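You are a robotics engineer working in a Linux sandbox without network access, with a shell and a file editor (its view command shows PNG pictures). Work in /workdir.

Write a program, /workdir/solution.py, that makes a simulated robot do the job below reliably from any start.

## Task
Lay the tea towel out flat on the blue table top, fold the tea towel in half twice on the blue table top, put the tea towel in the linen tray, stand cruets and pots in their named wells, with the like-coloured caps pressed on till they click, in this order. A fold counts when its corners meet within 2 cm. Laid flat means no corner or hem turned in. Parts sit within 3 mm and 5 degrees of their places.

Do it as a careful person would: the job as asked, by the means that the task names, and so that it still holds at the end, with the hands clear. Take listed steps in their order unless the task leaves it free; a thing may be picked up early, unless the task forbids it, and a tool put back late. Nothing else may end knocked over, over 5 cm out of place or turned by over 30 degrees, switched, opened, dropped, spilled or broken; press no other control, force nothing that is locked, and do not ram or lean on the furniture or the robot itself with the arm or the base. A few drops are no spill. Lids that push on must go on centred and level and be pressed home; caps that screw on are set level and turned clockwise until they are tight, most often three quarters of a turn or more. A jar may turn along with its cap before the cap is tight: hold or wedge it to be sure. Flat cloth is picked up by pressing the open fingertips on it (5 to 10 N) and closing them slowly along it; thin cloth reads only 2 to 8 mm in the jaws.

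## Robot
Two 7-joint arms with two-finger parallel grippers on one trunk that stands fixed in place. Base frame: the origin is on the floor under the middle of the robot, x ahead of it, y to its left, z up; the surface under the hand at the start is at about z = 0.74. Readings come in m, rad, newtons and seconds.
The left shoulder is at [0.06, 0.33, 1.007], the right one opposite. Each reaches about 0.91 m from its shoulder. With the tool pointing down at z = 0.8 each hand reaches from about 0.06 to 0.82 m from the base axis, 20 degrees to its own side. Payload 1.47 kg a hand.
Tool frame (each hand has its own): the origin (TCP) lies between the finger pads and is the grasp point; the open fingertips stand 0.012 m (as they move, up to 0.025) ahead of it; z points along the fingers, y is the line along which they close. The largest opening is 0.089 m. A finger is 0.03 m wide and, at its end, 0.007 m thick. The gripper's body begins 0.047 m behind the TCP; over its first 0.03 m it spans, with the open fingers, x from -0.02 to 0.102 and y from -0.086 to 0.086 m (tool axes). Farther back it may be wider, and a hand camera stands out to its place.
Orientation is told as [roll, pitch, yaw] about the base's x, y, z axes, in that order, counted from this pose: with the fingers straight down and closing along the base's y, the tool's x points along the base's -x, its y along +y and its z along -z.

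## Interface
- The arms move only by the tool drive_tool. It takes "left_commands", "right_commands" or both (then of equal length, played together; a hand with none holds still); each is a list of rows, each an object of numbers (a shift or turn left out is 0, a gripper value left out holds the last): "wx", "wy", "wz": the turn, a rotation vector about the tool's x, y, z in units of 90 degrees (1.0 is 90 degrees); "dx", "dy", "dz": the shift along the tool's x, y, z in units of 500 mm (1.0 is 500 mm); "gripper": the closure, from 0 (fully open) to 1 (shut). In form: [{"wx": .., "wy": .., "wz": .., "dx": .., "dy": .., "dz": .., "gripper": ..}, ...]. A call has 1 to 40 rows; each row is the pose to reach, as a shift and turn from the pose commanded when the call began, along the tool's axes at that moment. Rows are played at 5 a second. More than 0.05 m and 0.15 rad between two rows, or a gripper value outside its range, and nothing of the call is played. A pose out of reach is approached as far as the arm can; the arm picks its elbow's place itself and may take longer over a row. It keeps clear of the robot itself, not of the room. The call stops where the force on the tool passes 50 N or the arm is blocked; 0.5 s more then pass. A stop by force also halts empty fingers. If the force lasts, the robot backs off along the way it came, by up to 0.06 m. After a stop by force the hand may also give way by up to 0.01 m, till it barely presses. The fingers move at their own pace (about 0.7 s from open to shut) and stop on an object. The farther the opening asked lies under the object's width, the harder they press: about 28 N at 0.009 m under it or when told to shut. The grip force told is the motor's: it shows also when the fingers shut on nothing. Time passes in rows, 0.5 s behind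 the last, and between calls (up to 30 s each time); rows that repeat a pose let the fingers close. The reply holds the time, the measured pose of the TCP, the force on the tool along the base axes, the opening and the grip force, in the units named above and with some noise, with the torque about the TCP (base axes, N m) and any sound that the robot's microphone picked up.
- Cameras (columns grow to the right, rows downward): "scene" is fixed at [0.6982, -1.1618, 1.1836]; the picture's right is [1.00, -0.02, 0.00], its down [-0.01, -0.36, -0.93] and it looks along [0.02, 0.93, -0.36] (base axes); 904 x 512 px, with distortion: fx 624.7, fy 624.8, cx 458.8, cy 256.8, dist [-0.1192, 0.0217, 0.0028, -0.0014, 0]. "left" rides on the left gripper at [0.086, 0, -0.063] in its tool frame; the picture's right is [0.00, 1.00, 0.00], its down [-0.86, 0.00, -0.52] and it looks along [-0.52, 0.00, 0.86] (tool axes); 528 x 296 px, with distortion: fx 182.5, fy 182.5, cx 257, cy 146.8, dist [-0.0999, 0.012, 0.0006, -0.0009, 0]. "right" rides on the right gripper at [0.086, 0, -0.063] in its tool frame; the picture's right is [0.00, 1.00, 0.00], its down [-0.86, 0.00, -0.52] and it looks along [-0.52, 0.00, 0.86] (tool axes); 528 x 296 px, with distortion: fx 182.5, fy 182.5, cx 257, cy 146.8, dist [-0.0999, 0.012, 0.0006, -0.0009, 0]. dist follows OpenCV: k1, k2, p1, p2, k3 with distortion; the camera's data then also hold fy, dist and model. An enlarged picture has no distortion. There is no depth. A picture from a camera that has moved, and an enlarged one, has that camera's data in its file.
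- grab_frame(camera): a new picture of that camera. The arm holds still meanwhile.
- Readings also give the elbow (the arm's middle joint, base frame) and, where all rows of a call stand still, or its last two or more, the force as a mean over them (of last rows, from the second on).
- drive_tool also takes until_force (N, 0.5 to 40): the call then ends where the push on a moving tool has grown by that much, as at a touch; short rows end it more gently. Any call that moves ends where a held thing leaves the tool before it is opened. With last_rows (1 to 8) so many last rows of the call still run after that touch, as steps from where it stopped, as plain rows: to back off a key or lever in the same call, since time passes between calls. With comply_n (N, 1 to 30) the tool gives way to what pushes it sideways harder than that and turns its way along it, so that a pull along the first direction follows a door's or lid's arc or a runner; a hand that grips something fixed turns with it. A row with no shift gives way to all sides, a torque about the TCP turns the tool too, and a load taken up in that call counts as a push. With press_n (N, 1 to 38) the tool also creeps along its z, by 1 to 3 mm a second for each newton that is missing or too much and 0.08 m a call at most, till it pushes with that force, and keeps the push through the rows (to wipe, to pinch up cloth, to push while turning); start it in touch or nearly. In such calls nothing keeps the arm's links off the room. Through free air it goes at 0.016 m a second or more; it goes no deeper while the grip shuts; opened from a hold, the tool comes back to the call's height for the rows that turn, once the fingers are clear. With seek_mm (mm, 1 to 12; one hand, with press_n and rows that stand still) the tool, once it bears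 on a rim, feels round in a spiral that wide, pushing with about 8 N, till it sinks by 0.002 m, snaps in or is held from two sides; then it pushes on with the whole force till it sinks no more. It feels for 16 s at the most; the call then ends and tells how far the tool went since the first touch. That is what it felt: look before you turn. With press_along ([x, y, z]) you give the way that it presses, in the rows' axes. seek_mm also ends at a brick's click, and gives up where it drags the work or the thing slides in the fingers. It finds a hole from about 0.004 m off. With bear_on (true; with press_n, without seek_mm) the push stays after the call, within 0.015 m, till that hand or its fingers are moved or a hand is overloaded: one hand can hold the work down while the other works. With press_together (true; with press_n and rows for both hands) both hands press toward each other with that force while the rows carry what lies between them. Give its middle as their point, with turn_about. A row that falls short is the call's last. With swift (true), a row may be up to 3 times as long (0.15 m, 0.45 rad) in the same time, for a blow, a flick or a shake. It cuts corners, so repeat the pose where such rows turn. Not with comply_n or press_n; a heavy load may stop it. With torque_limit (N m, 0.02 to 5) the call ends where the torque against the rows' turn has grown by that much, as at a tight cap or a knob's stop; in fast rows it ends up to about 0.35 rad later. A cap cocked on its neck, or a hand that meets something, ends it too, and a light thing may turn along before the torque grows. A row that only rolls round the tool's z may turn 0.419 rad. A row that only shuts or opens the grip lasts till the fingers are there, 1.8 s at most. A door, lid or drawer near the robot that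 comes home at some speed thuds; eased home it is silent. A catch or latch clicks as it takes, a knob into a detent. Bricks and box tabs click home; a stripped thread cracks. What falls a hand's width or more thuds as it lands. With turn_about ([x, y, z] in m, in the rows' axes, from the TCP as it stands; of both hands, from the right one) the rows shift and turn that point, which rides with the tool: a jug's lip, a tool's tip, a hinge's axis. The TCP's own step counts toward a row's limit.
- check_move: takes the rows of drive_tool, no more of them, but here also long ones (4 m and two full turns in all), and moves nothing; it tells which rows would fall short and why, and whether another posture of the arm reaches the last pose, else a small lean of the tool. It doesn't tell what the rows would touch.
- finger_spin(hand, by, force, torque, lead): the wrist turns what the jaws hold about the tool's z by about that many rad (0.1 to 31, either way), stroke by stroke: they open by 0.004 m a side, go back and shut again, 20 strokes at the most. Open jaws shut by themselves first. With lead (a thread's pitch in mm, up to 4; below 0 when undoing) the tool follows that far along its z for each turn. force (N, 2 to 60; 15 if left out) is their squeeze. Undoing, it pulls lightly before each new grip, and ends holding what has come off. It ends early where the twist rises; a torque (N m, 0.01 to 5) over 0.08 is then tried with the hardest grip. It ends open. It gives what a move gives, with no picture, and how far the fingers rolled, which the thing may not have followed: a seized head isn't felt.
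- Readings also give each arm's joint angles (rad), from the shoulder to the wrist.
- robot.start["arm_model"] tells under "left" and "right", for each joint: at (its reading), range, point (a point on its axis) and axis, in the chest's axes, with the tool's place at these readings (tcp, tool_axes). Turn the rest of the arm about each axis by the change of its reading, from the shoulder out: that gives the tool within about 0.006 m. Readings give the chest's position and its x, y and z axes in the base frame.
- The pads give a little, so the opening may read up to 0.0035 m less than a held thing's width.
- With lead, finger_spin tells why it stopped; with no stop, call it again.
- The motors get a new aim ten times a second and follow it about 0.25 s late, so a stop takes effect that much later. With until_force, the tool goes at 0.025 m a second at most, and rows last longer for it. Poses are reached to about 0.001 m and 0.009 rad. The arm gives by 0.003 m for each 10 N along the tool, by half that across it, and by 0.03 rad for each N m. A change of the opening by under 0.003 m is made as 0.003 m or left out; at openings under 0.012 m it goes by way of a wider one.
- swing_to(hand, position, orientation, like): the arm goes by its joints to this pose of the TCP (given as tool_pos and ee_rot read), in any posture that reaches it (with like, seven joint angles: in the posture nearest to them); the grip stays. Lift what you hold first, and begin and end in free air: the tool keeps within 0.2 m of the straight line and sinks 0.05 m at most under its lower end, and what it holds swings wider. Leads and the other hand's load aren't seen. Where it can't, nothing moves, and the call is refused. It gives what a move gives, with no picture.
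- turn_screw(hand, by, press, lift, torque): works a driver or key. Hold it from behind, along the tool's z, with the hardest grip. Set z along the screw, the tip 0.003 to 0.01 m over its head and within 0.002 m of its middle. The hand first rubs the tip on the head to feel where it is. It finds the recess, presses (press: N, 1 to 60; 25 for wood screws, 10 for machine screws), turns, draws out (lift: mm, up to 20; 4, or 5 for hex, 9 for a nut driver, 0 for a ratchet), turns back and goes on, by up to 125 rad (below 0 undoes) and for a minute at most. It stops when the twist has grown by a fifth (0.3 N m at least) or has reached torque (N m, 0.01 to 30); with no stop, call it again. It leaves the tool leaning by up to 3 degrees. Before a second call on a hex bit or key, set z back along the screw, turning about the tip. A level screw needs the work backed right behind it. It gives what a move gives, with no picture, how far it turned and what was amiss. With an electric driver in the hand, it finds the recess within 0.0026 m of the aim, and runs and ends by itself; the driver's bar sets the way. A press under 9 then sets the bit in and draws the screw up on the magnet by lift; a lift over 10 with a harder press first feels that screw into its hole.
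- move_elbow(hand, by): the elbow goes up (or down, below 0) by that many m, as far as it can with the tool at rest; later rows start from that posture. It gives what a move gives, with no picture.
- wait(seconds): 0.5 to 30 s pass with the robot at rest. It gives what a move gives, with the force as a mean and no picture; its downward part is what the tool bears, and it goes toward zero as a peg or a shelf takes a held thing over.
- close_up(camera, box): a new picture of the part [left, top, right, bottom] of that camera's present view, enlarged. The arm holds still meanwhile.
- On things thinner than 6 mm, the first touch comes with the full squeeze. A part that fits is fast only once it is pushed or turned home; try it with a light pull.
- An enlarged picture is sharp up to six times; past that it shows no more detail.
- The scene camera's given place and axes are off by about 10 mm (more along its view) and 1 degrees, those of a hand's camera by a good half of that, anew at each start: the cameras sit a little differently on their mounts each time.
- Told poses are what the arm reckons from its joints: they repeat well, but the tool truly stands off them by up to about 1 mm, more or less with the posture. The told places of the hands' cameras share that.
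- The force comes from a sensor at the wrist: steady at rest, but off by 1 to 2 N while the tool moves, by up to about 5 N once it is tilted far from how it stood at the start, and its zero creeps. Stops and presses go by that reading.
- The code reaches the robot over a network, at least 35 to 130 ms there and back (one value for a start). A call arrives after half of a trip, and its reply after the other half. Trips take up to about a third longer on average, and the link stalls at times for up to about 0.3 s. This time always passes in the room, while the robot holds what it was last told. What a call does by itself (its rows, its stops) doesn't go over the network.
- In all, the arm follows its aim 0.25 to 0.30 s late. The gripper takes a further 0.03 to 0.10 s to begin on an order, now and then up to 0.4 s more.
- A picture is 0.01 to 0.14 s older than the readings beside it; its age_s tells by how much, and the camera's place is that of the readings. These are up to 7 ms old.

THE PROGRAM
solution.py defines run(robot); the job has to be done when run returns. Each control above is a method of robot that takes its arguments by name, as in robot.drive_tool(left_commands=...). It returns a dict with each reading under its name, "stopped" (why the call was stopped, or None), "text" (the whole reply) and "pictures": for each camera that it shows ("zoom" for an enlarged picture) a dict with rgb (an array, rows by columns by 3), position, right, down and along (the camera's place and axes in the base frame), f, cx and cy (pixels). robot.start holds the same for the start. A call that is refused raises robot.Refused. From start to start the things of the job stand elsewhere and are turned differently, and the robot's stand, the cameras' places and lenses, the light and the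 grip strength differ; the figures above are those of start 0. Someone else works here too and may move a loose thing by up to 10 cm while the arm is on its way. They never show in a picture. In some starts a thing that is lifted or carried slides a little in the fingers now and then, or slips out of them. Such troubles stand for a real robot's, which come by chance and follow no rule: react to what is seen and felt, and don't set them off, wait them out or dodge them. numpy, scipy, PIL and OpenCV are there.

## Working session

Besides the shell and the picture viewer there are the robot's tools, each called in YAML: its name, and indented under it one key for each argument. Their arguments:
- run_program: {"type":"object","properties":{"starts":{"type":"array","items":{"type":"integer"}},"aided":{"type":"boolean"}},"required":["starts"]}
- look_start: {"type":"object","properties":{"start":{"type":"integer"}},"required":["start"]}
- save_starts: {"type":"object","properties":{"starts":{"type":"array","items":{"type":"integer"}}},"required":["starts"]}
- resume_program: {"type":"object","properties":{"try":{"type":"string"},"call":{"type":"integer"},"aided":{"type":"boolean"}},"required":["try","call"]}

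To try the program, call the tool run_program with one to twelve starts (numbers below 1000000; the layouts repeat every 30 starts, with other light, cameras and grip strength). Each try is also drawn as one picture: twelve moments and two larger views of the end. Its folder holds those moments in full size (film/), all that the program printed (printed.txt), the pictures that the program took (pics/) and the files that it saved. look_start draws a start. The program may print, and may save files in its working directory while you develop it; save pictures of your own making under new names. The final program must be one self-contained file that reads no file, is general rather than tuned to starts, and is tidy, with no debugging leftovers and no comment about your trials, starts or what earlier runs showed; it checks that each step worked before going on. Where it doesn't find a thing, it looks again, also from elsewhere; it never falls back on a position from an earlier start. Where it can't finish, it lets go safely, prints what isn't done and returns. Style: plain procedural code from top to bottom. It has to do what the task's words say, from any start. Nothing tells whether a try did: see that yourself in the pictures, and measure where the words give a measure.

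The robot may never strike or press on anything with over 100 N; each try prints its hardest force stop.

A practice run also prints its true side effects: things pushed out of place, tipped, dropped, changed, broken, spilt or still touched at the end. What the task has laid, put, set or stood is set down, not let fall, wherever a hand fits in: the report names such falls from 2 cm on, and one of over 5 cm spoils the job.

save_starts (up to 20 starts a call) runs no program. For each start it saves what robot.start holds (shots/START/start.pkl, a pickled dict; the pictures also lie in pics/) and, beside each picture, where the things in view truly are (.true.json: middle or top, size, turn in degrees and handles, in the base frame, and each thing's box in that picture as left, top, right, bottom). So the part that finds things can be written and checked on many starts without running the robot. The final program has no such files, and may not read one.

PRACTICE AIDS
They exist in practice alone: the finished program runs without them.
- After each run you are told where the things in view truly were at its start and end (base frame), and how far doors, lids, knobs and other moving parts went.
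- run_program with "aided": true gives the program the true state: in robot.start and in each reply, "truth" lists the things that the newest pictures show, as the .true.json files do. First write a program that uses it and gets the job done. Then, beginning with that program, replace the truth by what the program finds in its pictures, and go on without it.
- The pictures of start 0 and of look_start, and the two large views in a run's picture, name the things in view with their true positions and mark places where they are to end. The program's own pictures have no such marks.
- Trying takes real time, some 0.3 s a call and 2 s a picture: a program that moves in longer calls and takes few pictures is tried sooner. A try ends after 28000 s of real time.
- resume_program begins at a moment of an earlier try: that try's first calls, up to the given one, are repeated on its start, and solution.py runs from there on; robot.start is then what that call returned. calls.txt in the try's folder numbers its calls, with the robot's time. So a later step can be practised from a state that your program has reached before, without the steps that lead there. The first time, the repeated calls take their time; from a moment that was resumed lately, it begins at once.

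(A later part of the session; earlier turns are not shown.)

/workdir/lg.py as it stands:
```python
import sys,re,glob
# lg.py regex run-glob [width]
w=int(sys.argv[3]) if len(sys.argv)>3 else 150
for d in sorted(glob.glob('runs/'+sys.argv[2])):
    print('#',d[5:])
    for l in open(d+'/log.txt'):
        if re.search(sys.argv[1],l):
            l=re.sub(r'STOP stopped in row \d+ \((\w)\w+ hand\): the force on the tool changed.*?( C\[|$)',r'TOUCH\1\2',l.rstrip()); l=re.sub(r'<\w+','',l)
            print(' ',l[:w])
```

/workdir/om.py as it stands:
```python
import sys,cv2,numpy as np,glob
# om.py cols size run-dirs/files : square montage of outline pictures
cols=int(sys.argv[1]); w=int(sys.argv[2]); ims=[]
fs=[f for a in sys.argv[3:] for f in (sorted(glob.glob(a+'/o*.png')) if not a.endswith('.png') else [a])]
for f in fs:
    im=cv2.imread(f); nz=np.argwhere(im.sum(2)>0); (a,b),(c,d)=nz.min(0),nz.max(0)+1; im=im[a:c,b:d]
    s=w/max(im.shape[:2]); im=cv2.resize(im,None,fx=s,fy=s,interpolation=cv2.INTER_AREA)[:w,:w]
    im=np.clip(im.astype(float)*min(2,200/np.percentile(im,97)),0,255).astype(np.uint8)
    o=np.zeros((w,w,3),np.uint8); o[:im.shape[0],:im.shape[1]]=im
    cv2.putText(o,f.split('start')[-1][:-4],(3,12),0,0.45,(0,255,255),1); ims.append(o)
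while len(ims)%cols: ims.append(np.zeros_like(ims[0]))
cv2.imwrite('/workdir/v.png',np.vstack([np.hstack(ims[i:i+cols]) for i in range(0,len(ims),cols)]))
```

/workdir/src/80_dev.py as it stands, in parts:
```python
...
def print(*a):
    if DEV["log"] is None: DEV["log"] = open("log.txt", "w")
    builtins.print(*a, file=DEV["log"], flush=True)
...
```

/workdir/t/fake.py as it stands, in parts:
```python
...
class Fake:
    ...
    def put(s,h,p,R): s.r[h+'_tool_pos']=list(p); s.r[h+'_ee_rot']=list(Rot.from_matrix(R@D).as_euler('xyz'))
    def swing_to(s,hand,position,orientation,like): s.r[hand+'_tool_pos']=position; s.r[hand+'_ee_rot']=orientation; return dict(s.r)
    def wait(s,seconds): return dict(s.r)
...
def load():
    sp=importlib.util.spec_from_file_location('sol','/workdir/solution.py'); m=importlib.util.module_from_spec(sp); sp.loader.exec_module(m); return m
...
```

run_program:
  starts: [4,25,9,11,27,0,7,1,17]
  aided: true

```text
start 4: the program ran to its end; ended at 118 s after 50 calls; force stops 0; side effects: tea towel is still touched; picture: runs/012_start4/film.png
truly, at the start (base frame, m): tea towel middle [0.581, -0.077, 0.76], its own corners [[0.7, -0.074, 0.743], [0.62, -0.029, 0.741], [0.474, -0.183, 0.749], [0.532, -0.075, 0.779]], 20% lying open; blue table top top [0.68, -0.05, 0.74], turned 90.0 degrees; linen tray top [0.518, 0.336, 0.745], turned 176.0 degrees; wooden cruet stand middle [0.682, -0.293, 0.752], turned 78.0 degrees; oil cruet middle [0.489, -0.485, 0.791], turned 133.0 degrees; vinegar cruet middle [0.389, -0.595, 0.791], turned 31.0 degrees; salt pot middle [0.625, -0.457, 0.77], turned 13.0 degrees; pepper pot middle [0.471, -0.286, 0.77], turned -93.0 degrees; green cruet cap middle [0.414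, -0.479, 0.75], turned -149.0 degrees; purple cruet cap middle [0.531, -0.345, 0.75], turned 52.0 degrees; red thumb nut middle [0.47, -0.69, 0.748], turned 90.0 degrees; red thumb nut middle [0.56, -0.69, 0.748], turned 90.0 degrees; silver trough middle [0.45, -0.753, 0.748], turned -90.0 degrees; linen tray middle [0.518, 0.336, 0.765], turned 176.0 degrees
truly, at the end (base frame, m): tea towel middle [0.563, -0.133, 0.86], its own corners [[0.495, 0.036, 0.741], [0.549, 0.036, 0.745], [0.573, -0.218, 0.903], [0.552, -0.254, 1.005]], 26% lying open; blue table top top [0.68, -0.05, 0.74], turned 90.0 degrees; linen tray top [0.518, 0.336, 0.745], turned 176.0 degrees; wooden cruet stand middle [0.682, -0.293, 0.752], turned 78.0 degrees; oil cruet middle [0.489, -0.485, 0.791], turned 133.0 degrees; vinegar cruet middle [0.389, -0.595, 0.791], turned 31.0 degrees; salt pot middle [0.625, -0.457, 0.77], turned 13.0 degrees; pepper pot middle [0.471, -0.286, 0.77], turned -93.0 degrees; green cruet cap middle [0.414, -0.479, 0.75], turned -149.0 degrees; purple cruet cap middle [0.531, -0.345, 0.75], turned 52.0 degrees; linen tray middle [0.518, 0.336, 0.765], turned 176.0 degrees

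start 25: the program ran to its end; ended at 125 s after 52 calls; force stops 0; side effects: none; picture: runs/012_start25/film.png
truly, at the start (base frame, m): tea towel middle [0.505, -0.035, 0.76], its own corners [[0.629, -0.033, 0.741], [0.555, 0.022, 0.741], [0.374, -0.125, 0.754], [0.417, -0.101, 0.741]], 22% lying open; blue table top top [0.63, 0.0, 0.74], turned 90.0 degrees; linen tray top [0.581, 0.363, 0.745], turned -172.0 degrees; wooden cruet stand middle [0.789, -0.238, 0.752], turned -64.0 degrees; oil cruet middle [0.507, -0.404, 0.791], turned 84.0 degrees; vinegar cruet middle [0.371, -0.24, 0.791], turned -102.0 degrees; salt pot middle [0.514, -0.333, 0.77], turned -21.0 degrees; pepper pot middle [0.327, -0.307, 0.77], turned -56.0 degrees; green cruet cap middle [0.46, -0.258, 0.75], turned -65.0 degrees; purple cruet cap middle [0.305, -0.452, 0.75], turned -31.0 degrees; red thumb nut middle [0.42, -0.64, 0.748], turned 90.0 degrees; red thumb nut middle [0.51, -0.64, 0.748], turned 90.0 degrees
truly, at the end (base frame, m): tea towel middle [0.587, 0.05, 0.746], its own corners [[0.394, 0.182, 0.743], [0.484, -0.108, 0.741], [0.651, -0.09, 0.746], [0.631, 0.148, 0.743]], 54% lying open; blue table top top [0.63, 0.0, 0.74], turned 90.0 degrees; linen tray top [0.581, 0.363, 0.745], turned -172.0 degrees; wooden cruet stand middle [0.789, -0.238, 0.752], turned -64.0 degrees; oil cruet middle [0.507, -0.404, 0.791], turned 84.0 degrees; vinegar cruet middle [0.371, -0.24, 0.791], turned -102.0 degrees; salt pot middle [0.514, -0.333, 0.77], turned -21.0 degrees; pepper pot middle [0.327, -0.307, 0.77], turned -56.0 degrees; green cruet cap middle [0.46, -0.258, 0.75], turned -65.0 degrees; purple cruet cap middle [0.305, -0.452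, 0.75], turned -31.0 degrees

start 9: the program ran to its end; ended at 128 s after 55 calls; force stops 0; side effects: tea towel is still touched; picture: runs/012_start9/film.png
truly, at the start (base frame, m): tea towel middle [0.593, -0.04, 0.763], its own corners [[0.707, 0.007, 0.741], [0.616, 0.023, 0.741], [0.513, -0.166, 0.743], [0.54, -0.062, 0.757]], 20% lying open; blue table top top [0.73, -0.05, 0.74], turned 90.0 degrees; linen tray top [0.66, 0.258, 0.745], turned 167.0 degrees; wooden cruet stand middle [0.79, -0.399, 0.752], turned 163.0 degrees; oil cruet middle [0.474, -0.32, 0.791], turned 70.0 degrees; vinegar cruet middle [0.445, -0.527, 0.791], turned 10.0 degrees; salt pot middle [0.607, -0.497, 0.77], turned 98.0 degrees; pepper pot middle [0.567, -0.28, 0.77], turned -12.0 degrees; green cruet cap middle [0.694, -0.263, 0.75], turned -117.0 degrees; purple cruet cap middle [0.66, -0.47, 0.75], turned -3.0 degrees; linen tray middle [0.66, 0.258, 0.765], turned 167.0 degrees
truly, at the end (base frame, m): tea towel middle [0.54, 0.132, 0.784], its own corners [[0.421, 0.229, 0.845], [0.437, 0.247, 0.839], [0.579, 0.028, 0.741], [0.567, 0.025, 0.756]], 20% lying open; blue table top top [0.73, -0.05, 0.74], turned 90.0 degrees; linen tray top [0.66, 0.258, 0.745], turned 167.0 degrees; wooden cruet stand middle [0.79, -0.399, 0.752], turned 163.0 degrees; oil cruet middle [0.474, -0.32, 0.791], turned 70.0 degrees; vinegar cruet middle [0.445, -0.527, 0.791], turned 10.0 degrees; salt pot middle [0.607, -0.497, 0.77], turned 98.0 degrees; pepper pot middle [0.567, -0.28, 0.77], turned -12.0 degrees; green cruet cap middle [0.693, -0.263, 0.75], turned -115.0 degrees; purple cruet cap middle [0.66, -0.47, 0.75], turned -3.0 degrees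; linen tray middle [0.66, 0.258, 0.765], turned 167.0 degrees

start 11: the program ran to its end; ended at 29 s after 15 calls; force stops 0; side effects: tea towel is still touched; picture: runs/012_start11/film.png
truly, at the start (base frame, m): tea towel middle [0.597, 0.001, 0.76], its own corners [[0.73, 0.019, 0.743], [0.642, 0.05, 0.741], [0.492, -0.109, 0.745], [0.503, -0.094, 0.749]], 20% lying open; blue table top top [0.73, 0.0, 0.74], turned 90.0 degrees; linen tray top [0.675, 0.37, 0.745], turned 174.0 degrees; wooden cruet stand middle [0.666, -0.408, 0.752], turned 14.0 degrees; oil cruet middle [0.477, -0.34, 0.791], turned 115.0 degrees; vinegar cruet middle [0.563, -0.281, 0.791], turned 100.0 degrees; salt pot middle [0.523, -0.416, 0.77], turned 80.0 degrees; pepper pot middle [0.733, -0.216, 0.77], turned -59.0 degrees; green cruet cap middle [0.624, -0.247, 0.75], turned 154.0 degrees; purple cruet cap middle [0.448, -0.432, 0.75], turned 9.0 degrees
truly, at the end (base frame, m): tea towel middle [0.864, -0.175, 0.877], its own corners [[0.87, -0.121, 0.741], [0.835, -0.135, 0.746], [0.823, -0.192, 0.801], [0.812, -0.214, 0.84]], 10% lying open; blue table top top [0.73, 0.0, 0.74], turned 90.0 degrees; linen tray top [0.675, 0.37, 0.745], turned 174.0 degrees; wooden cruet stand middle [0.666, -0.408, 0.752], turned 14.0 degrees; oil cruet middle [0.477, -0.34, 0.791], turned 115.0 degrees; vinegar cruet middle [0.563, -0.281, 0.791], turned 100.0 degrees; salt pot middle [0.523, -0.416, 0.77], turned 80.0 degrees; pepper pot middle [0.733, -0.216, 0.77], turned -59.0 degrees; green cruet cap middle [0.624, -0.247, 0.75], turned 154.0 degrees; purple cruet cap middle [0.448, -0.432, 0.75], turned 9.0 degrees; linen tray middle [0.675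, 0.37, 0.765], turned 174.0 degrees

start 27: the program ran to its end; ended at 28 s after 15 calls; force stops 0; side effects: tea towel is still touched; picture: runs/012_start27/film.png
truly, at the start (base frame, m): tea towel middle [0.609, -0.082, 0.76], its own corners [[0.723, -0.102, 0.741], [0.666, -0.044, 0.741], [0.466, -0.146, 0.741], [0.567, -0.072, 0.764]], 19% lying open; blue table top top [0.73, -0.05, 0.74], turned 90.0 degrees; linen tray top [0.64, 0.244, 0.745], turned 178.0 degrees; wooden cruet stand middle [0.793, -0.418, 0.752], turned 49.0 degrees; oil cruet middle [0.44, -0.237, 0.791], turned -4.0 degrees; vinegar cruet middle [0.623, -0.373, 0.791], turned 75.0 degrees; salt pot middle [0.583, -0.448, 0.77], turned -157.0 degrees; pepper pot middle [0.545, -0.546, 0.77], turned 84.0 degrees; green cruet cap middle [0.599, -0.277, 0.75], turned 14.0 degrees; purple cruet cap middle [0.543, -0.331, 0.75], turned 99.0 degrees; linen tray middle [0.64, 0.244, 0.765], turned 178.0 degrees; red thumb nut middle [0.52, -0.69, 0.748], turned 90.0 degrees; red thumb nut middle [0.61, -0.69, 0.748], turned 90.0 degrees
truly, at the end (base frame, m): tea towel middle [0.81, -0.247, 0.842], its own corners [[0.679, -0.242, 0.741], [0.696, -0.179, 0.741], [0.793, -0.229, 0.791], [0.836, -0.252, 0.948]], 19% lying open; blue table top top [0.73, -0.05, 0.74], turned 90.0 degrees; linen tray top [0.64, 0.244, 0.745], turned 178.0 degrees; wooden cruet stand middle [0.793, -0.418, 0.752], turned 49.0 degrees; oil cruet middle [0.44, -0.237, 0.791], turned -4.0 degrees; vinegar cruet middle [0.623, -0.373, 0.791], turned 75.0 degrees; salt pot middle [0.583, -0.448, 0.77], turned -157.0 degrees; pepper pot middle [0.545, -0.546, 0.77], turned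 84.0 degrees; green cruet cap middle [0.599, -0.277, 0.75], turned 14.0 degrees; purple cruet cap middle [0.543, -0.331, 0.75], turned 99.0 degrees; linen tray middle [0.64, 0.244, 0.765], turned 178.0 degrees

start 0: the program ran to its end; ended at 29 s after 15 calls; force stops 0; side effects: tea towel is still touched; picture: runs/012_start0/film.png
truly, at the start (base frame, m): tea towel middle [0.587, -0.026, 0.761], its own corners [[0.717, -0.022, 0.742], [0.633, 0.023, 0.741], [0.48, -0.128, 0.743], [0.536, -0.037, 0.765]], 20% lying open; blue table top top [0.73, -0.05, 0.74], turned 90.0 degrees; linen tray top [0.635, 0.284, 0.745], turned -169.0 degrees; wooden cruet stand middle [0.7, -0.28, 0.752], turned -64.0 degrees; oil cruet middle [0.447, -0.491, 0.791], turned -36.0 degrees; vinegar cruet middle [0.532, -0.456, 0.791], turned 26.0 degrees; salt pot middle [0.447, -0.415, 0.77], turned 53.0 degrees; pepper pot middle [0.502, -0.56, 0.77], turned 71.0 degrees; green cruet cap middle [0.485, -0.32, 0.75], turned 74.0 degrees; purple cruet cap middle [0.532, -0.201, 0.75], turned -57.0 degrees; linen tray middle [0.635, 0.284, 0.765], turned -169.0 degrees; red thumb nut middle [0.52, -0.69, 0.748], turned 90.0 degrees; red thumb nut middle [0.61, -0.69, 0.748], turned 90.0 degrees
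truly, at the end (base frame, m): tea towel middle [0.875, -0.223, 0.898], its own corners [[0.89, -0.263, 0.741], [0.867, -0.204, 0.767], [0.855, -0.231, 0.807], [0.855, -0.258, 0.855]], 10% lying open; blue table top top [0.73, -0.05, 0.74], turned 90.0 degrees; linen tray top [0.635, 0.284, 0.745], turned -169.0 degrees; wooden cruet stand middle [0.7, -0.28, 0.752], turned -64.0 degrees; oil cruet middle [0.447, -0.491, 0.791], turned -36.0 degrees; vinegar cruet middle [0.532, -0.456, 0.791], turned 26.0 degrees; salt pot middle [0.447, -0.415, 0.77], turned 53.0 degrees; pepper pot middle [0.502, -0.56, 0.77], turned 71.0 degrees; green cruet cap middle [0.485, -0.32, 0.75], turned 74.0 degrees; purple cruet cap middle [0.532, -0.201, 0.75], turned -57.0 degrees; linen tray middle [0.635, 0.284, 0.765], turned -169.0 degrees

start 7: the program ran to its end; ended at 66 s after 30 calls; force stops 0; side effects: tea towel is still touched; picture: runs/012_start7/film.png
truly, at the start (base frame, m): tea towel middle [0.634, 0.037, 0.758], its own corners [[0.765, 0.062, 0.741], [0.675, 0.086, 0.741], [0.514, -0.063, 0.777], [0.531, -0.071, 0.758]], 22% lying open; blue table top top [0.78, 0.05, 0.74], turned 90.0 degrees; linen tray top [0.695, 0.412, 0.745], turned -174.0 degrees; wooden cruet stand middle [0.734, -0.323, 0.752], turned -91.0 degrees; oil cruet middle [0.601, -0.362, 0.791], turned 176.0 degrees; vinegar cruet middle [0.496, -0.307, 0.791], turned 77.0 degrees; salt pot middle [0.538, -0.413, 0.77], turned -29.0 degrees; pepper pot middle [0.613, -0.167, 0.77], turned -3.0 degrees; green cruet cap middle [0.635, -0.446, 0.75], turned 177.0 degrees; purple cruet cap middle [0.73, -0.172, 0.75], turned 51.0 degrees; red thumb nut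 middle [0.57, -0.59, 0.748], turned 90.0 degrees; red thumb nut middle [0.66, -0.59, 0.748], turned 90.0 degrees; silver trough middle [0.55, -0.653, 0.748], turned -90.0 degrees
truly, at the end (base frame, m): tea towel middle [0.815, 0.187, 0.809], its own corners [[0.635, 0.057, 0.743], [0.675, 0.114, 0.763], [0.911, 0.267, 0.981], [0.906, 0.266, 0.741]], 23% lying open; blue table top top [0.78, 0.05, 0.74], turned 90.0 degrees; wooden cruet stand middle [0.734, -0.323, 0.752], turned -91.0 degrees; oil cruet middle [0.601, -0.362, 0.791], turned 176.0 degrees; vinegar cruet middle [0.496, -0.307, 0.791], turned 77.0 degrees; salt pot middle [0.538, -0.413, 0.77], turned -29.0 degrees; pepper pot middle [0.613, -0.167, 0.77], turned -3.0 degrees; green cruet cap middle [0.635, -0.446, 0.75], turned 177.0 degrees; purple cruet cap middle [0.73, -0.172, 0.75], turned 51.0 degrees; linen tray middle [0.695, 0.412, 0.765], turned -174.0 degrees

start 1: the program ran to its end; ended at 34 s after 16 calls; force stops 0; side effects: tea towel is still touched; picture: runs/012_start1/film.png
truly, at the start (base frame, m): tea towel middle [0.617, 0.092, 0.762], its own corners [[0.741, 0.092, 0.742], [0.657, 0.135, 0.741], [0.49, 0.009, 0.776], [0.575, 0.096, 0.78]], 18% lying open; blue table top top [0.73, 0.05, 0.74], turned 90.0 degrees; linen tray top [0.691, 0.447, 0.745], turned 178.0 degrees; wooden cruet stand middle [0.772, -0.218, 0.752], turned 110.0 degrees; oil cruet middle [0.485, -0.371, 0.791], turned -10.0 degrees; vinegar cruet middle [0.595, -0.367, 0.791], turned -153.0 degrees; salt pot middle [0.779, -0.397, 0.77], turned 6.0 degrees; pepper pot middle [0.43, -0.164, 0.77], turned 32.0 degrees; green cruet cap middle [0.505, -0.17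, 0.75], turned -157.0 degrees; purple cruet cap middle [0.569, -0.434, 0.75], turned -77.0 degrees; silver trough middle [0.5, -0.653, 0.748], turned -90.0 degrees; red thumb nut middle [0.52, -0.59, 0.748], turned 90.0 degrees; silver trough middle [0.5, -0.719, 0.748], turned -90.0 degrees; silver trough middle [0.5, -0.785, 0.748], turned -90.0 degrees; red thumb nut middle [0.61, -0.59, 0.748], turned 90.0 degrees
truly, at the end (base frame, m): tea towel middle [0.764, -0.101, 0.869], its own corners [[0.91, -0.101, 0.999], [0.817, -0.095, 0.91], [0.671, 0.0, 0.741], [0.758, -0.096, 0.741]], 19% lying open; blue table top top [0.73, 0.05, 0.74], turned 90.0 degrees; linen tray top [0.691, 0.447, 0.745], turned 178.0 degrees; wooden cruet stand middle [0.772, -0.218, 0.752], turned 110.0 degrees; oil cruet middle [0.485, -0.371, 0.791], turned -10.0 degrees; vinegar cruet middle [0.595, -0.367, 0.791], turned -153.0 degrees; salt pot middle [0.779, -0.397, 0.77], turned 6.0 degrees; pepper pot middle [0.43, -0.164, 0.77], turned 32.0 degrees; green cruet cap middle [0.505, -0.17, 0.75], turned -157.0 degrees; purple cruet cap middle [0.569, -0.434, 0.75], turned -77.0 degrees; linen tray middle [0.691, 0.447, 0.765], turned 178.0 degrees

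start 17: the program ran to its end; ended at 100 s after 44 calls; force stops 1, the hardest at 50 N; side effects: tea towel is still touched; picture: runs/012_start17/film.png
truly, at the start (base frame, m): tea towel middle [0.548, -0.056, 0.76], its own corners [[0.67, -0.038, 0.741], [0.579, -0.011, 0.741], [0.434, -0.143, 0.761], [0.506, -0.021, 0.784]], 21% lying open; blue table top top [0.73, -0.05, 0.74], turned 90.0 degrees; linen tray top [0.632, 0.266, 0.745], turned -178.0 degrees; wooden cruet stand middle [0.85, -0.378, 0.752], turned -165.0 degrees; oil cruet middle [0.67, -0.311, 0.791], turned 57.0 degrees; vinegar cruet middle [0.588, -0.254, 0.791], turned -55.0 degrees; salt pot middle [0.545, -0.418, 0.77], turned -154.0 degrees; pepper pot middle [0.472, -0.359, 0.77], turned -89.0 degrees; green cruet cap middle [0.654, -0.535, 0.75], turned 45.0 degrees; purple cruet cap middle [0.449, -0.203, 0.75], turned -96.0 degrees
truly, at the end (base frame, m): tea towel middle [0.459, -0.063, 0.759], its own corners [[0.445, -0.278, 0.833], [0.605, -0.13, 0.741], [0.429, 0.162, 0.751], [0.594, 0.062, 0.741]], 45% lying open; blue table top top [0.73, -0.05, 0.74], turned 90.0 degrees; linen tray top [0.632, 0.266, 0.745], turned -178.0 degrees; wooden cruet stand middle [0.85, -0.378, 0.752], turned -165.0 degrees; oil cruet middle [0.67, -0.311, 0.791], turned 57.0 degrees; vinegar cruet middle [0.588, -0.254, 0.791], turned -55.0 degrees; salt pot middle [0.545, -0.418, 0.77], turned -154.0 degrees; pepper pot middle [0.472, -0.359, 0.77], turned -89.0 degrees; green cruet cap middle [0.654, -0.535, 0.75], turned 45.0 degrees; purple cruet cap middle [0.449, -0.203, 0.75], turned -96.0 degrees; red thumb nut middle [0.52, -0.69, 0.748], turned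 90.0 degrees; red thumb nut middle [0.61, -0.69, 0.748], turned 90.0 degrees
```

```bash
cd /workdir && python3 lg.py 'TROUBLE|span|VARIANT|!!' '012_*' 220
```

```text
# 012_start0
  VARIANT 2
  TROUBLE the towel is not in view
# 012_start1
  VARIANT 3
  TROUBLE the towel is not in view
# 012_start11
  VARIANT 2
  TROUBLE the towel is not in view
# 012_start17
  VARIANT 3
  span 0.4979583501547674
  span 0.5196848622777653
  TROUBLE stopped in row 9 (right hand): the force on the tool passed its limit at 50 N (the readings are from after the stop); the commanded pose is now the measured one
# 012_start25
  VARIANT 1
  span 0.4649203323844332
  span 0.4690415065314202
  span 0.22436626552688202
# 012_start27
  VARIANT 2
  TROUBLE the towel is not in view
# 012_start4
  VARIANT 1
  span 0.41677875625926014
  span 0.4101010393681557
  TROUBLE the left hand has lost the towel
# 012_start7
  VARIANT 3
  span 0.4564315392746305
  29 pinch t66/383 R[648,95,811] F[1,-4,1] g50.0/0 !!right hand out of reach,approached as far as the arm can: row 13 (row 13: the arm is stretched; short by 0.01 m and 0.017 rad) C[[175,-3,3],[215,54,22],[451,207,241],[44
  TROUBLE the right hand did not get where it was sent
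# 012_start9
  VARIANT 1
  span 0.4419753877191648
  span 0.4271525904557046
  span 0.5598252459425231
  54 pinch t128/680 R[633,127,828] F[0,0,1] g49.7/0 !!right hand out of reach,approached as far as the arm can: row 15 (row 15: the arm is stretched; short by 0.025 m and 0.017 rad) C[[11,299,105],[27,317,99],[169,98,1],[1
  TROUBLE the right hand did not get where it was sent
```

```bash
cd /workdir && python3 om.py 5 300 runs/012_start4 runs/012_start25 runs/012_start9 && ls runs/012_start0 runs/012_start0/pics && python3 lg.py '.' '012_start0' 200
```

```text
runs/012_start0:
calls.txt
film
film.png
log.txt
o006.png
pics
printed.txt
solution.py

runs/012_start0/pics:
000_left.json
000_left.png
000_right.json
000_right.png
000_scene.json
000_scene.png
004_left.json
004_left.png
005_right.json
005_right.png
007_zoom.json
007_zoom.png
014_zoom.json
014_zoom.png
018_zoom.json
018_zoom.png
019_zoom.json
019_zoom.png
# 012_start0
  bay (np.float64(-0.0043247012739580475), array([ 0.41, -0.02]), 0) (0.385, -0.5950000000000001)
  1 unfold_arms t5/7 R[420,-360,1120] F[0,0,0] g88.7/0 C[[307,-2,2],[223,43,1],[70,-108,3],[126,-17,25]] o0.20
  2 unfold_arms t8/13 L[420,360,1120] F[0,0,0] g88.7/0 C[[307,-2,2],[223,43,1],[70,-108,3],[126,-17,25]] o0.20
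  VARIANT 2
  5 see_towel t11/21 R[575,-49,1072] F[0,0,0] g88.7/0 C[[307,-2,2],[223,43,1],[70,-108,3],[126,-17,25]] o0.20
  7 take_heap t14/31 R[571,-42,783] F[0,0,0] g50.0/0 C[[307,-1,3],[223,43,1],[67,-110,6],[126,-21,25]] o0.21
  8 squeeze t16/53 R[571,-42,784] F[0,0,1] g4.4/29 C[[306,-2,3],[226,48,1],[59,-110,9],[124,-19,23]] o0.19
  9 take_lowest_corner t17/59 L[420,360,1120] F[0,0,0] g88.7/0 C[[306,-2,3],[226,48,1],[59,-110,9],[124,-19,23]] o0.19
  10 take_lowest_corner t21/99 R[401,68,1341] F[0,0,0] g4.4/28 C[[79,44,305],[10,135,366],[-10,110,411],[-7,79,452]] o0.10
  12 take_lowest_corner t26/138 R[837,-222,1000] F[0,0,0] g4.4/28 C[[480,-243,1],[454,-189,27],[443,-215,67],[441,-241,115]] o0.09
  13 see_towel t29/159 L[483,33,972] F[0,0,0] g88.7/0 C[[480,-243,1],[456,-184,27],[445,-211,67],[445,-238,115]] o0.10
  TROUBLE the towel is not in view
```

View /workdir/v.png

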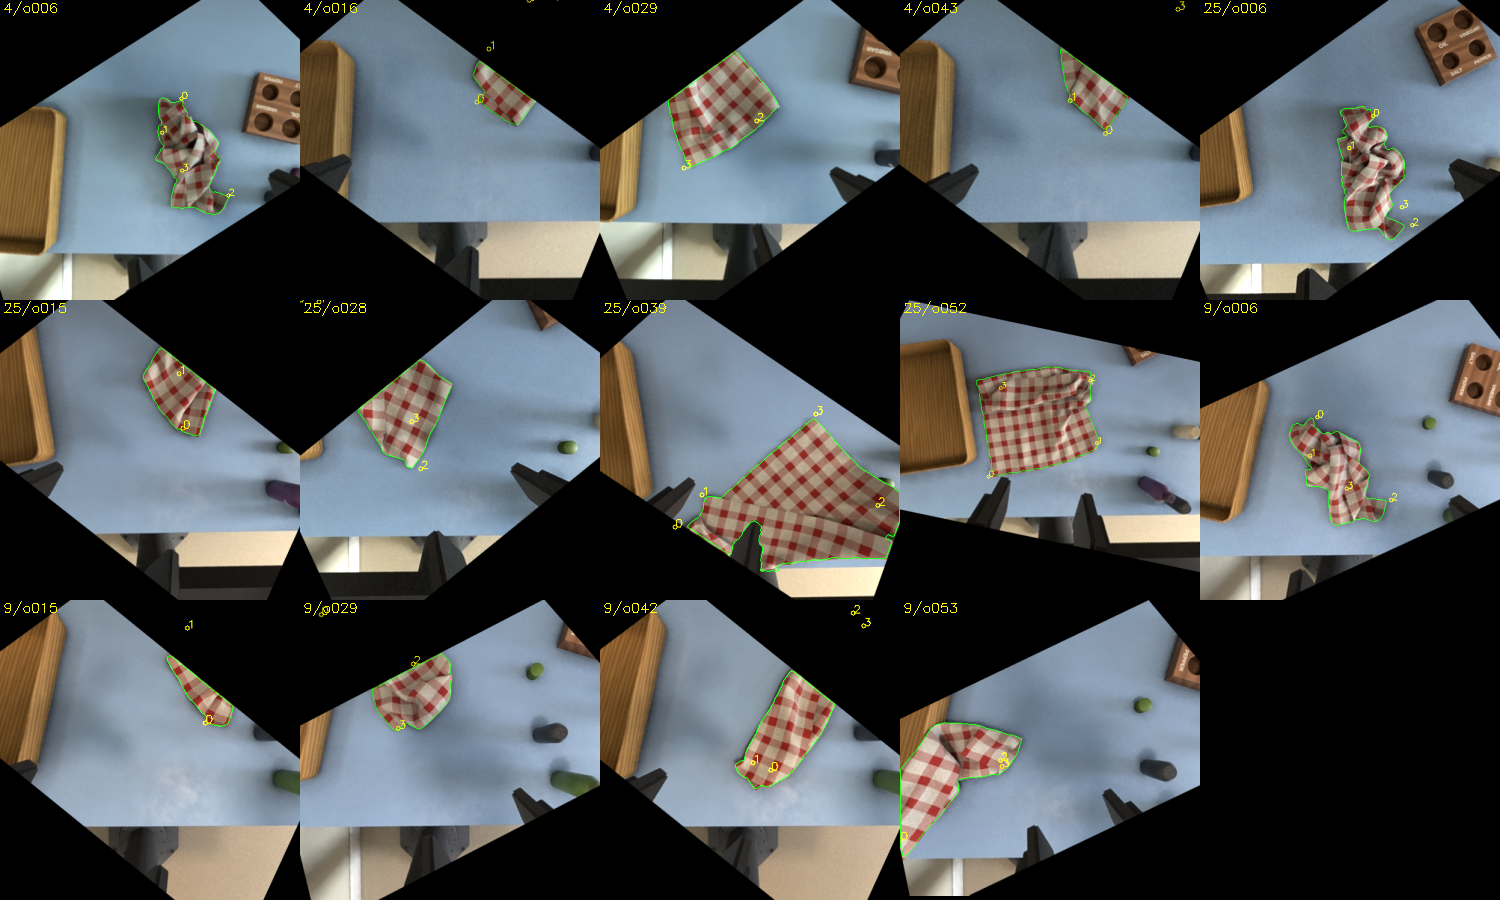

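```bash
cd /workdir && cat > zm.py <<'E'
import sys,cv2,numpy as np,glob,json
# zm.py cols width run-dirs : montage of scene zooms
cols=int(sys.argv[1]); w=int(sys.argv[2]); ims=[]
for d in sys.argv[3:]:
    for f in sorted(glob.glob(d+'/pics/*_zoom.png')):
        j=json.load(open(f[:-4]+'.json'))
        p=j.get('position') or j.get('pos')
        if p[1]>-0.9: continue
        im=cv2.imread(f); H,W=im.shape[:2]; im=im[:,W//6:W-W//6]
        im=cv2.resize(im,(w,int(w*im.shape[0]/im.shape[1])),interpolation=cv2.INTER_AREA)
        im=np.clip(im.astype(float)*min(2,200/np.percentile(im,97)),0,255).astype(np.uint8)
        cv2.putText(im,d.split('start')[-1]+'/'+f.split('/')[-1][:3],(3,12),0,0.45,(0,255,255),1); ims.append(im)
h=max(i.shape[0] for i in ims); ims=[np.pad(i,((0,h-i.shape[0]),(0,0),(0,0))) for i in ims]
while len(ims)%cols: ims.append(np.zeros_like(ims[0]))
cv2.imwrite('/workdir/v.png',np.vstack([np.hstack(ims[i:i+cols]) for i in range(0,len(ims),cols)]))
E
cat runs/012_start0/pics/014_zoom.json | head -c 400; python3 zm.py 5 330 runs/012_start{4,25,9,17,7,1,0,27}
```

```text
{"position": [0.6982, -1.1618, 1.1836], "right": [0.9998, -0.0214, 0.0], "down": [-0.0077, -0.3585, -0.9335], "along": [0.02, 0.9333, -0.3586], "f": 1199.8, "cx": 760.8, "cy": 500.9, "age_s": 0.072}
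```

View /workdir/v.png

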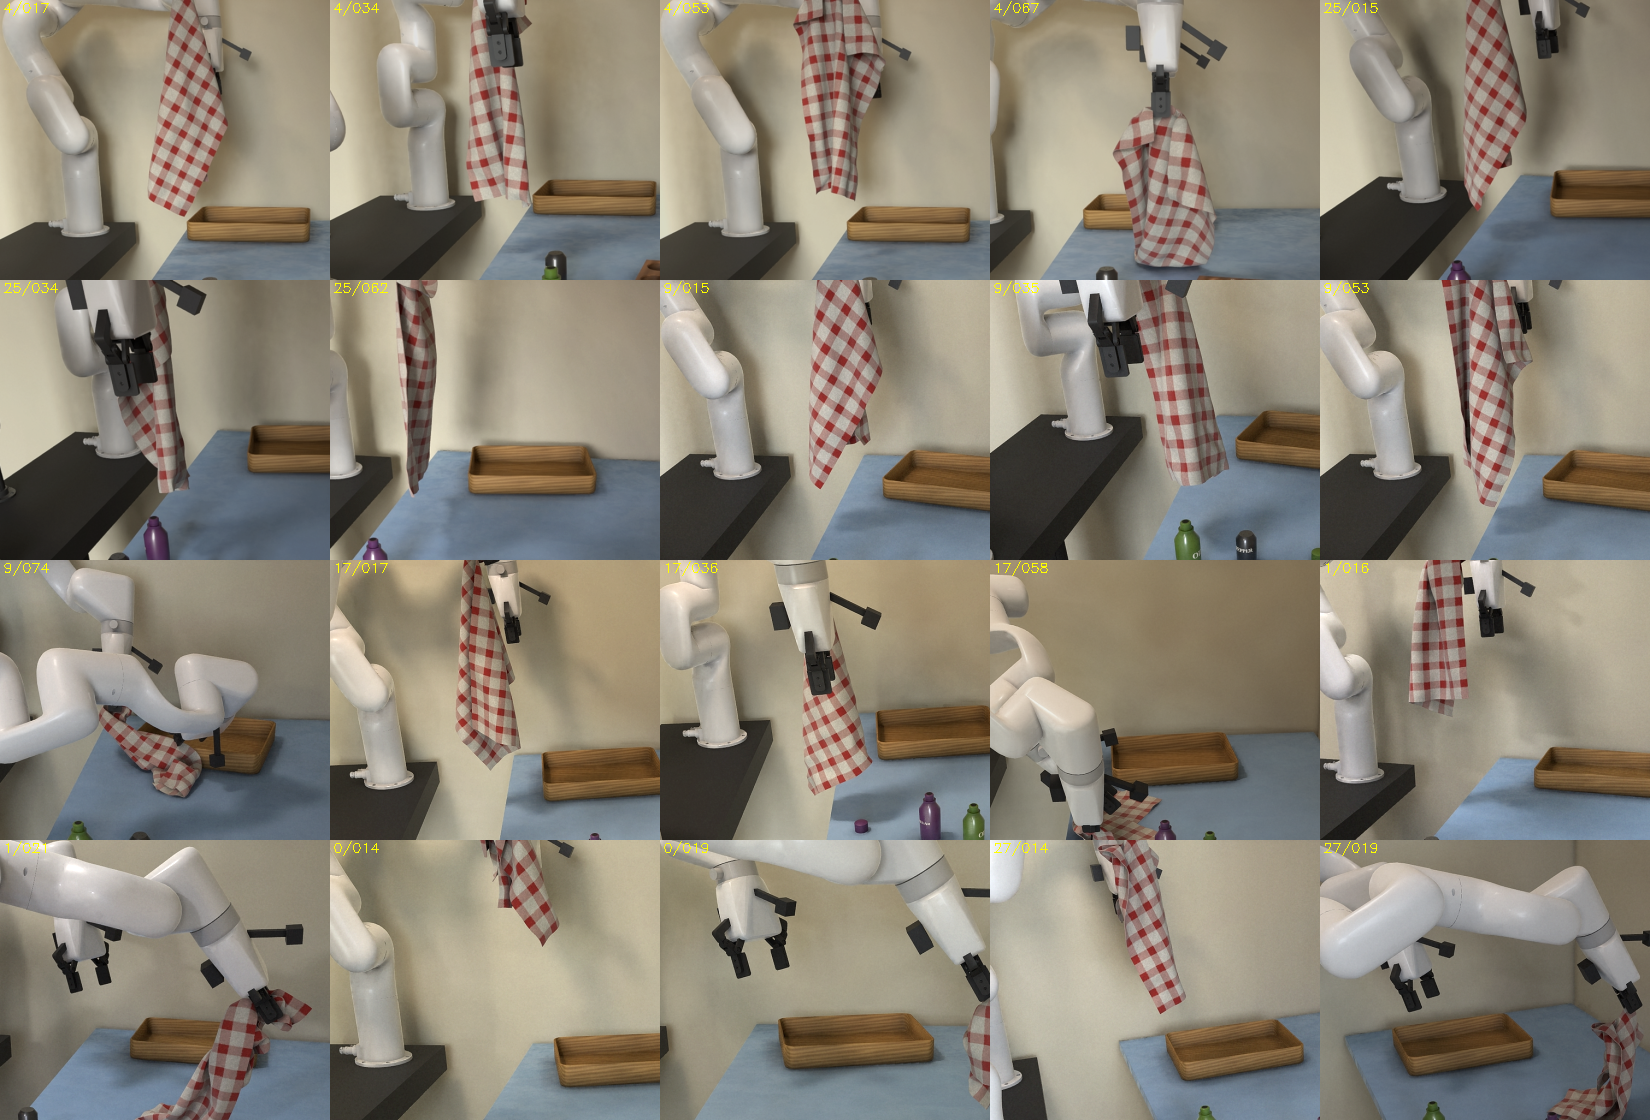

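```bash
cd /workdir && python3 lg.py 'squeeze|pull_taut|grasp|tip ' '012_start25' 170; python3 lg.py 'squeeze|pull_taut|grasp|tip ' '012_start9' 170 | head -24; ls runs/012_start25/pics | tail -4; python3 - <<'E'
import cv2,glob,numpy as np
f=sorted(glob.glob('/workdir/runs/012_start25/pics/*_zoom.png'))
a=cv2.imread(f[-1]); print(a.shape)
b=cv2.imread(f[2]); c=cv2.imread(sorted(glob.glob('/workdir/runs/012_start9/pics/*_zoom.png'))[2]); d=cv2.imread(f[0])
def s(i): return cv2.resize(i,(800,int(800*i.shape[0]/i.shape[1])))
L=[s(i) for i in (a,b,c,d)]; h=max(i.shape[0] for i in L); L=[np.pad(i,((0,h-i.shape[0]),(0,0),(0,0))) for i in L]
cv2.imwrite('/workdir/v.png',np.vstack([np.hstack(L[:2]),np.hstack(L[2:])]))
E
```

```text
# 012_start25
  grasp [ 0.369 -0.105] [ 0.372 -0.087] [0.616 0.788]
  9 squeeze t19/57 R[371,-88,768] F[0,0,0] g12.9/25 C[[291,-64,1],[225,1,1],[7,-112,4],[75,-102,1]] o0.21
  14 see_towel t31/148 L[403,60,974] F[1,0,0] g88.9/0 C[[157,-56,1],[266,-64,1],[413,-200,228],[442,-138,31]] o0.27
  tip [ 0.487 -0.048] [1.    0.019]
  16 pinch t36/181 L[515,-48,768] F[0,0,1] g50.2/0 C[[157,-56,1],[266,-64,1],[413,-200,228],[438,-140,31]] o0.27
  17 pinch t40/206 L[516,-48,768] F[0,0,5] g12.9/7 C[[166,-62,1],[266,-64,1],[413,-200,228],[441,-130,33]] o0.25
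  18 squeeze t41/216 L[515,-47,768] F[0,0,2] g10.6/18 C[[168,-62,1],[267,-64,1],[413,-200,228],[442,-129,33]] o0.25
  20 pull_taut t47/257 L[500,247,1065] F[0,-1,0] g9.5/15 R[563,-213,1065] F[0,2,-1] g3.0/4 TOUCHl C[[195,267,243],[204,134,129],[175,-235,299],[251,-172,136]] o0.17
  27 see_towel t63/342 R[408,-47,974] F[0,2,0] g60.0/0 C[[460,246,203],[453,202,26],[94,47,1],[191,52,1]] o0.33
  tip [0.423 0.065] [0.954 0.299]
  29 pinch t68/365 R[450,74,767] F[0,1,0] g50.2/0 C[[460,246,203],[452,202,26],[93,46,1],[191,52,1]] o0.33
  30 pinch t71/380 R[450,75,767] F[0,1,5] g9.9/3 C[[460,246,205],[454,204,26],[111,51,1],[190,52,1]] o0.32
  31 squeeze t72/388 R[450,74,768] F[1,0,0] g3.0/8 C[[460,246,206],[452,203,26],[113,53,1],[189,51,1]] o0.31
  33 pull_taut t78/422 L[497,251,1066] F[0,-2,0] g3.4/6 R[563,-213,1066] F[0,2,-1] g3.0/8 TOUCHl C[[211,262,234],[192,110,136],[214,-251,300],[233,-142,45]] o0.18
  38 see_towel t88/477 L[479,52,974] F[1,0,0] g49.8/0 C[[67,169,1],[123,107,12],[53,-239,97],[252,-142,4]] o0.52
  tip [ 0.592 -0.113] [-0.995  0.095]
  40 pinch t93/498 L[563,-111,767] F[0,0,0] g49.8/0 C[[67,169,1],[123,107,12],[52,-239,97],[252,-142,4]] o0.52
  41 pinch t101/539 L[565,-111,767] F[1,0,5] g9.1/0 C[[67,168,1],[126,102,12],[53,-240,98],[236,-138,3]] o0.51
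  42 squeeze t103/547 L[563,-110,767] F[0,0,1] g3.0/2 C[[67,168,1],[126,102,12],[53,-240,98],[231,-136,3]] o0.50
  43 squeeze t104/554 L[563,-110,767] F[0,0,1] g2.3/24 C[[67,168,1],[126,102,12],[53,-240,98],[230,-136,4]] o0.50
  45 pull_taut t110/590 L[396,113,1285] F[0,0,0] g2.3/25 R[424,-111,1284] F[1,1,-1] g3.0/8 TOUCHr C[[15,152,120],[60,-122,133],[62,-116,494],[95,114,508]] o0.12
# 012_start9
  grasp [ 0.474 -0.145] [ 0.486 -0.135] [0.468 0.884]
  9 squeeze t19/64 R[485,-134,767] F[0,0,1] g4.1/4 C[[297,77,2],[206,93,1],[81,-81,1],[121,2,10]] o0.18
  14 see_towel t31/157 L[484,-17,973] F[0,0,0] g88.8/0 C[[177,-97,1],[367,-61,3],[433,-219,241],[450,-178,56]] o0.25
  tip [ 0.588 -0.17 ] [ 0.969 -0.248]
  16 pinch t36/187 L[619,-161,772] F[1,0,0] g49.9/0 C[[177,-97,1],[369,-62,3],[433,-219,241],[450,-179,56]] o0.25
  17 pinch t40/210 L[621,-168,770] F[1,1,7] g10.3/1 C[[183,-103,1],[363,-60,5],[433,-219,242],[444,-177,56]] o0.24
  18 squeeze t41/221 L[619,-168,769] F[1,0,3] g3.6/2 C[[179,-103,1],[362,-60,7],[433,-219,242],[443,-175,57]] o0.24
  19 squeeze t43/232 L[619,-168,769] F[1,0,3] g1.9/28 C[[178,-103,1],[362,-60,7],[432,-219,242],[443,-176,57]] o0.24
  21 pull_taut t50/279 L[610,150,1065] F[1,-1,0] g1.9/28 R[610,-292,1065] F[0,0,0] g7.7/1 TOUCHl C[[198,264,235],[239,147,154],[191,-242,284],[237,-24,228]] o0.16
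  28 see_towel t66/372 R[480,-113,974] F[1,-1,0] g60.5/0 C[[395,242,189],[491,254,73],[295,58,1],[166,87,1]] o0.27
  tip [ 0.58  -0.033] [0.896 0.444]
  30 pinch t70/390 R[605,-20,768] F[0,-1,0] g50.4/0 C[[395,242,190],[489,254,73],[296,58,1],[167,90,1]] o0.27
  31 pinch t73/406 R[607,-20,767] F[1,0,6] g12.0/3 C[[397,245,191],[491,252,72],[296,58,1],[158,82,6]] o0.25
  32 squeeze t75/416 R[606,-21,768] F[0,-1,3] g6.0/5 C[[397,244,191],[490,254,73],[296,58,1],[162,78,15]] o0.26
  34 pull_taut t80/443 L[610,144,1065] F[0,-2,0] g1.7/28 R[610,-283,1064] F[0,2,0] g4.8/1 TOUCHl C[[187,219,231],[242,207,110],[227,-250,116],[174,-230,271]] o0.27
  41 see_towel t97/516 L[487,-15,973] F[0,0,0] g60.0/0 C[[83,-27,1],[98,9,1],[397,-193,1],[372,-213,2]] o0.29
  tip [ 0.457 -0.064] [ 0.966 -0.257]
  43 pinch t102/527 L[485,-71,768] F[1,0,2] g49.9/1 C[[83,-27,1],[98,9,1],[397,-193,1],[372,-213,2]] o0.29
  44 pinch t106/550 L[486,-71,769] F[2,0,5] g10.3/4 C[[70,-24,1],[85,11,1],[390,-190,1],[365,-209,1]] o0.28
  45 squeeze t107/561 L[485,-70,770] F[1,0,2] g6.0/8 C[[50,-14,15],[85,12,1],[386,-189,1],[362,-207,1]] o0.27
  47 pull_taut t113/600 L[610,209,1065] F[0,0,0] g5.5/6 R[610,-350,1065] F[1,0,0] g4.3/0 C[[171,305,309],[208,285,281],[176,85,1],[165,81,18]] o0.16
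  52 see_towel t124/660 R[554,-96,973] F[1,0,0] g49.7/0 C[[10,299,105],[27,317,99],[169,98,1],[157,95,16]] o0.20
  tip [0.65  0.161] [-0.879 -0.476]
062_zoom.json
062_zoom.png
070_zoom.json
070_zoom.png
(296, 528, 3)
```

View /workdir/v.png

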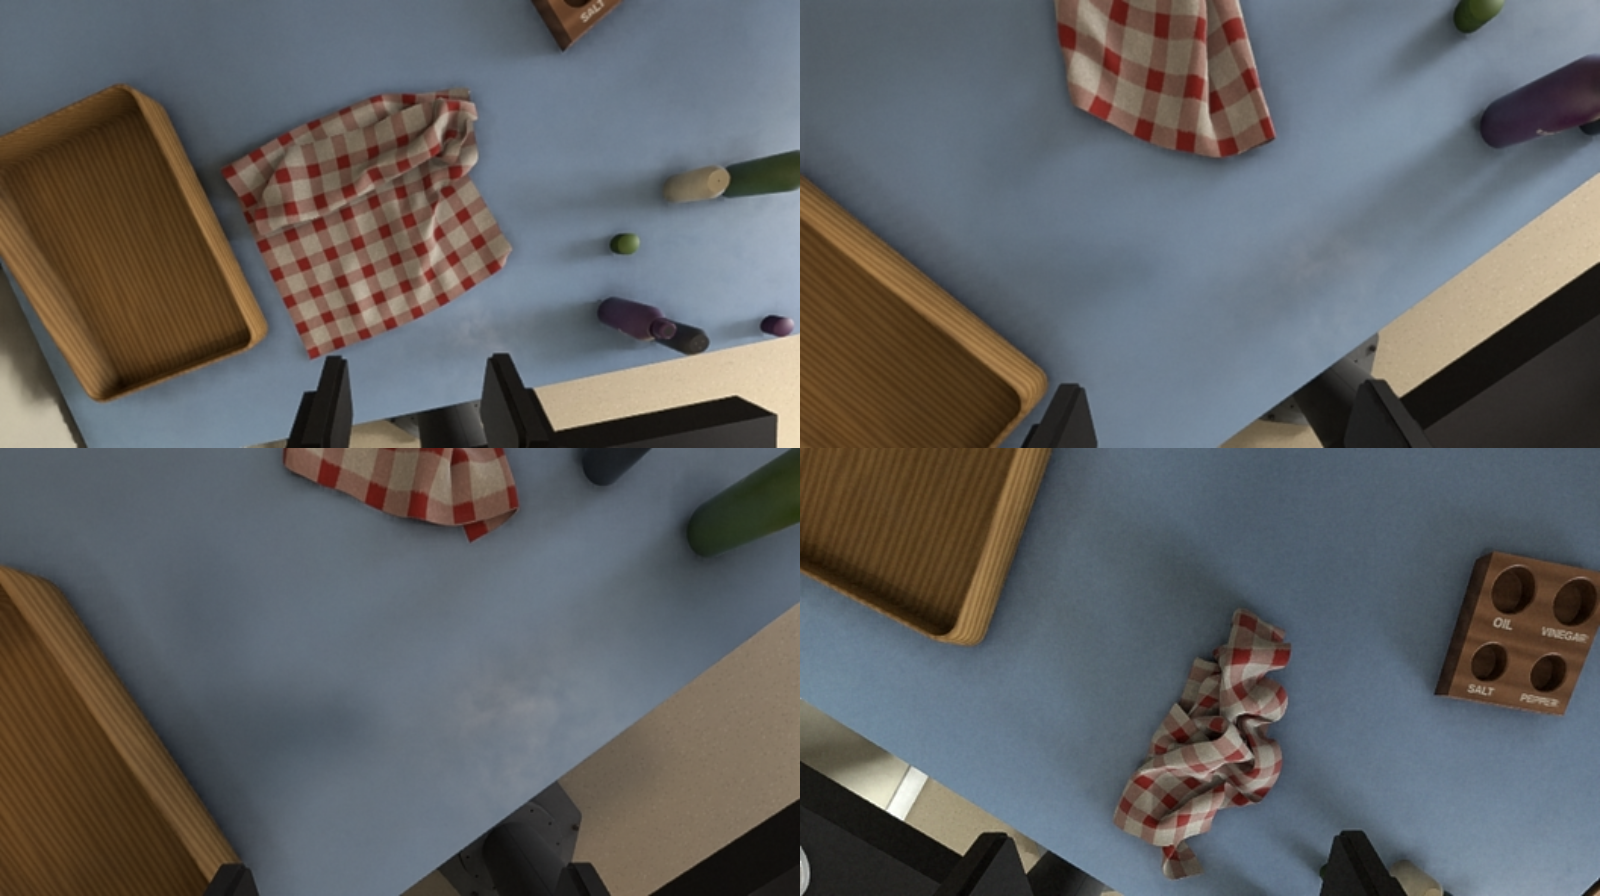

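```bash
cd /workdir; cat room.py | head -30; python3 - <<'E'
import pickle
s=pickle.load(open('/workdir/shots/0/start.pkl','rb'))
for j in s['arm_model']['left']['joints'] if 'joints' in s['arm_model']['left'] else s['arm_model']['left']: print(j)
E
```

```text
from lay import *
def rect(c,sz,yaw):
    a=np.radians(yaw);u=np.array([np.cos(a),np.sin(a)]);v=np.array([-u[1],u[0]])
    return np.array([np.array(c[:2])+u*i*sz[0]/2+v*j*sz[1]/2 for i,j in[(1,1),(1,-1),(-1,-1),(-1,1)]])
def sep(A,B):
    best=-9
    for P,Q in((A,B),(B,A)):
        for i in range(4):
            e=P[(i+1)%4]-P[i]; n=np.array([-e[1],e[0]])/np.linalg.norm(e)
            if n@(P[i]-P.mean(0))<0:n=-n
            best=max(best,((Q-P[i])@n).min())
    return best
for s in range(30):
    th=truth(s)
    tr=th.get('linen tray_top') or th.get('linen tray'); tb=th.get('blue table top_top')
    if tb is None: print(s,'no table'); continue
    T=rect(tr.get('top',tr.get('centre')),[.32,.24],tr['yaw']); st=th['wooden cruet stand']; Q=rect(st['centre'],st['size'],st['yaw'])
    edge=tb['top'][0]-.345; out=[]
    for dims in ([.45,.32],[.32,.45]):
      best=(-9,)
      for a in range(-30,31,3):
        R0=rect([0,0],dims,a); cx=edge+.015-R0[:,0].min()
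        for cy in np.arange(-.3,.3,.005):
            R=R0+[cx,cy]; c=min(sep(R,T),sep(R,Q))
            if c-abs(a)*.0003>best[0]: best=(c-abs(a)*.0003,c,a,cy)
      out.append(np.round(best[1:],3))
    print(s,'edge %.3f yc %.2f'%(edge,tb['top'][1]),*out,'tray room left %.3f'%(tb['top'][1]+.545-T[:,1].max()),'stand dist %.2f'%np.hypot(st['centre'][0]-.06,st['centre'][1]+.33))
at
range
point
axis
slides
tcp
tool_axes
```

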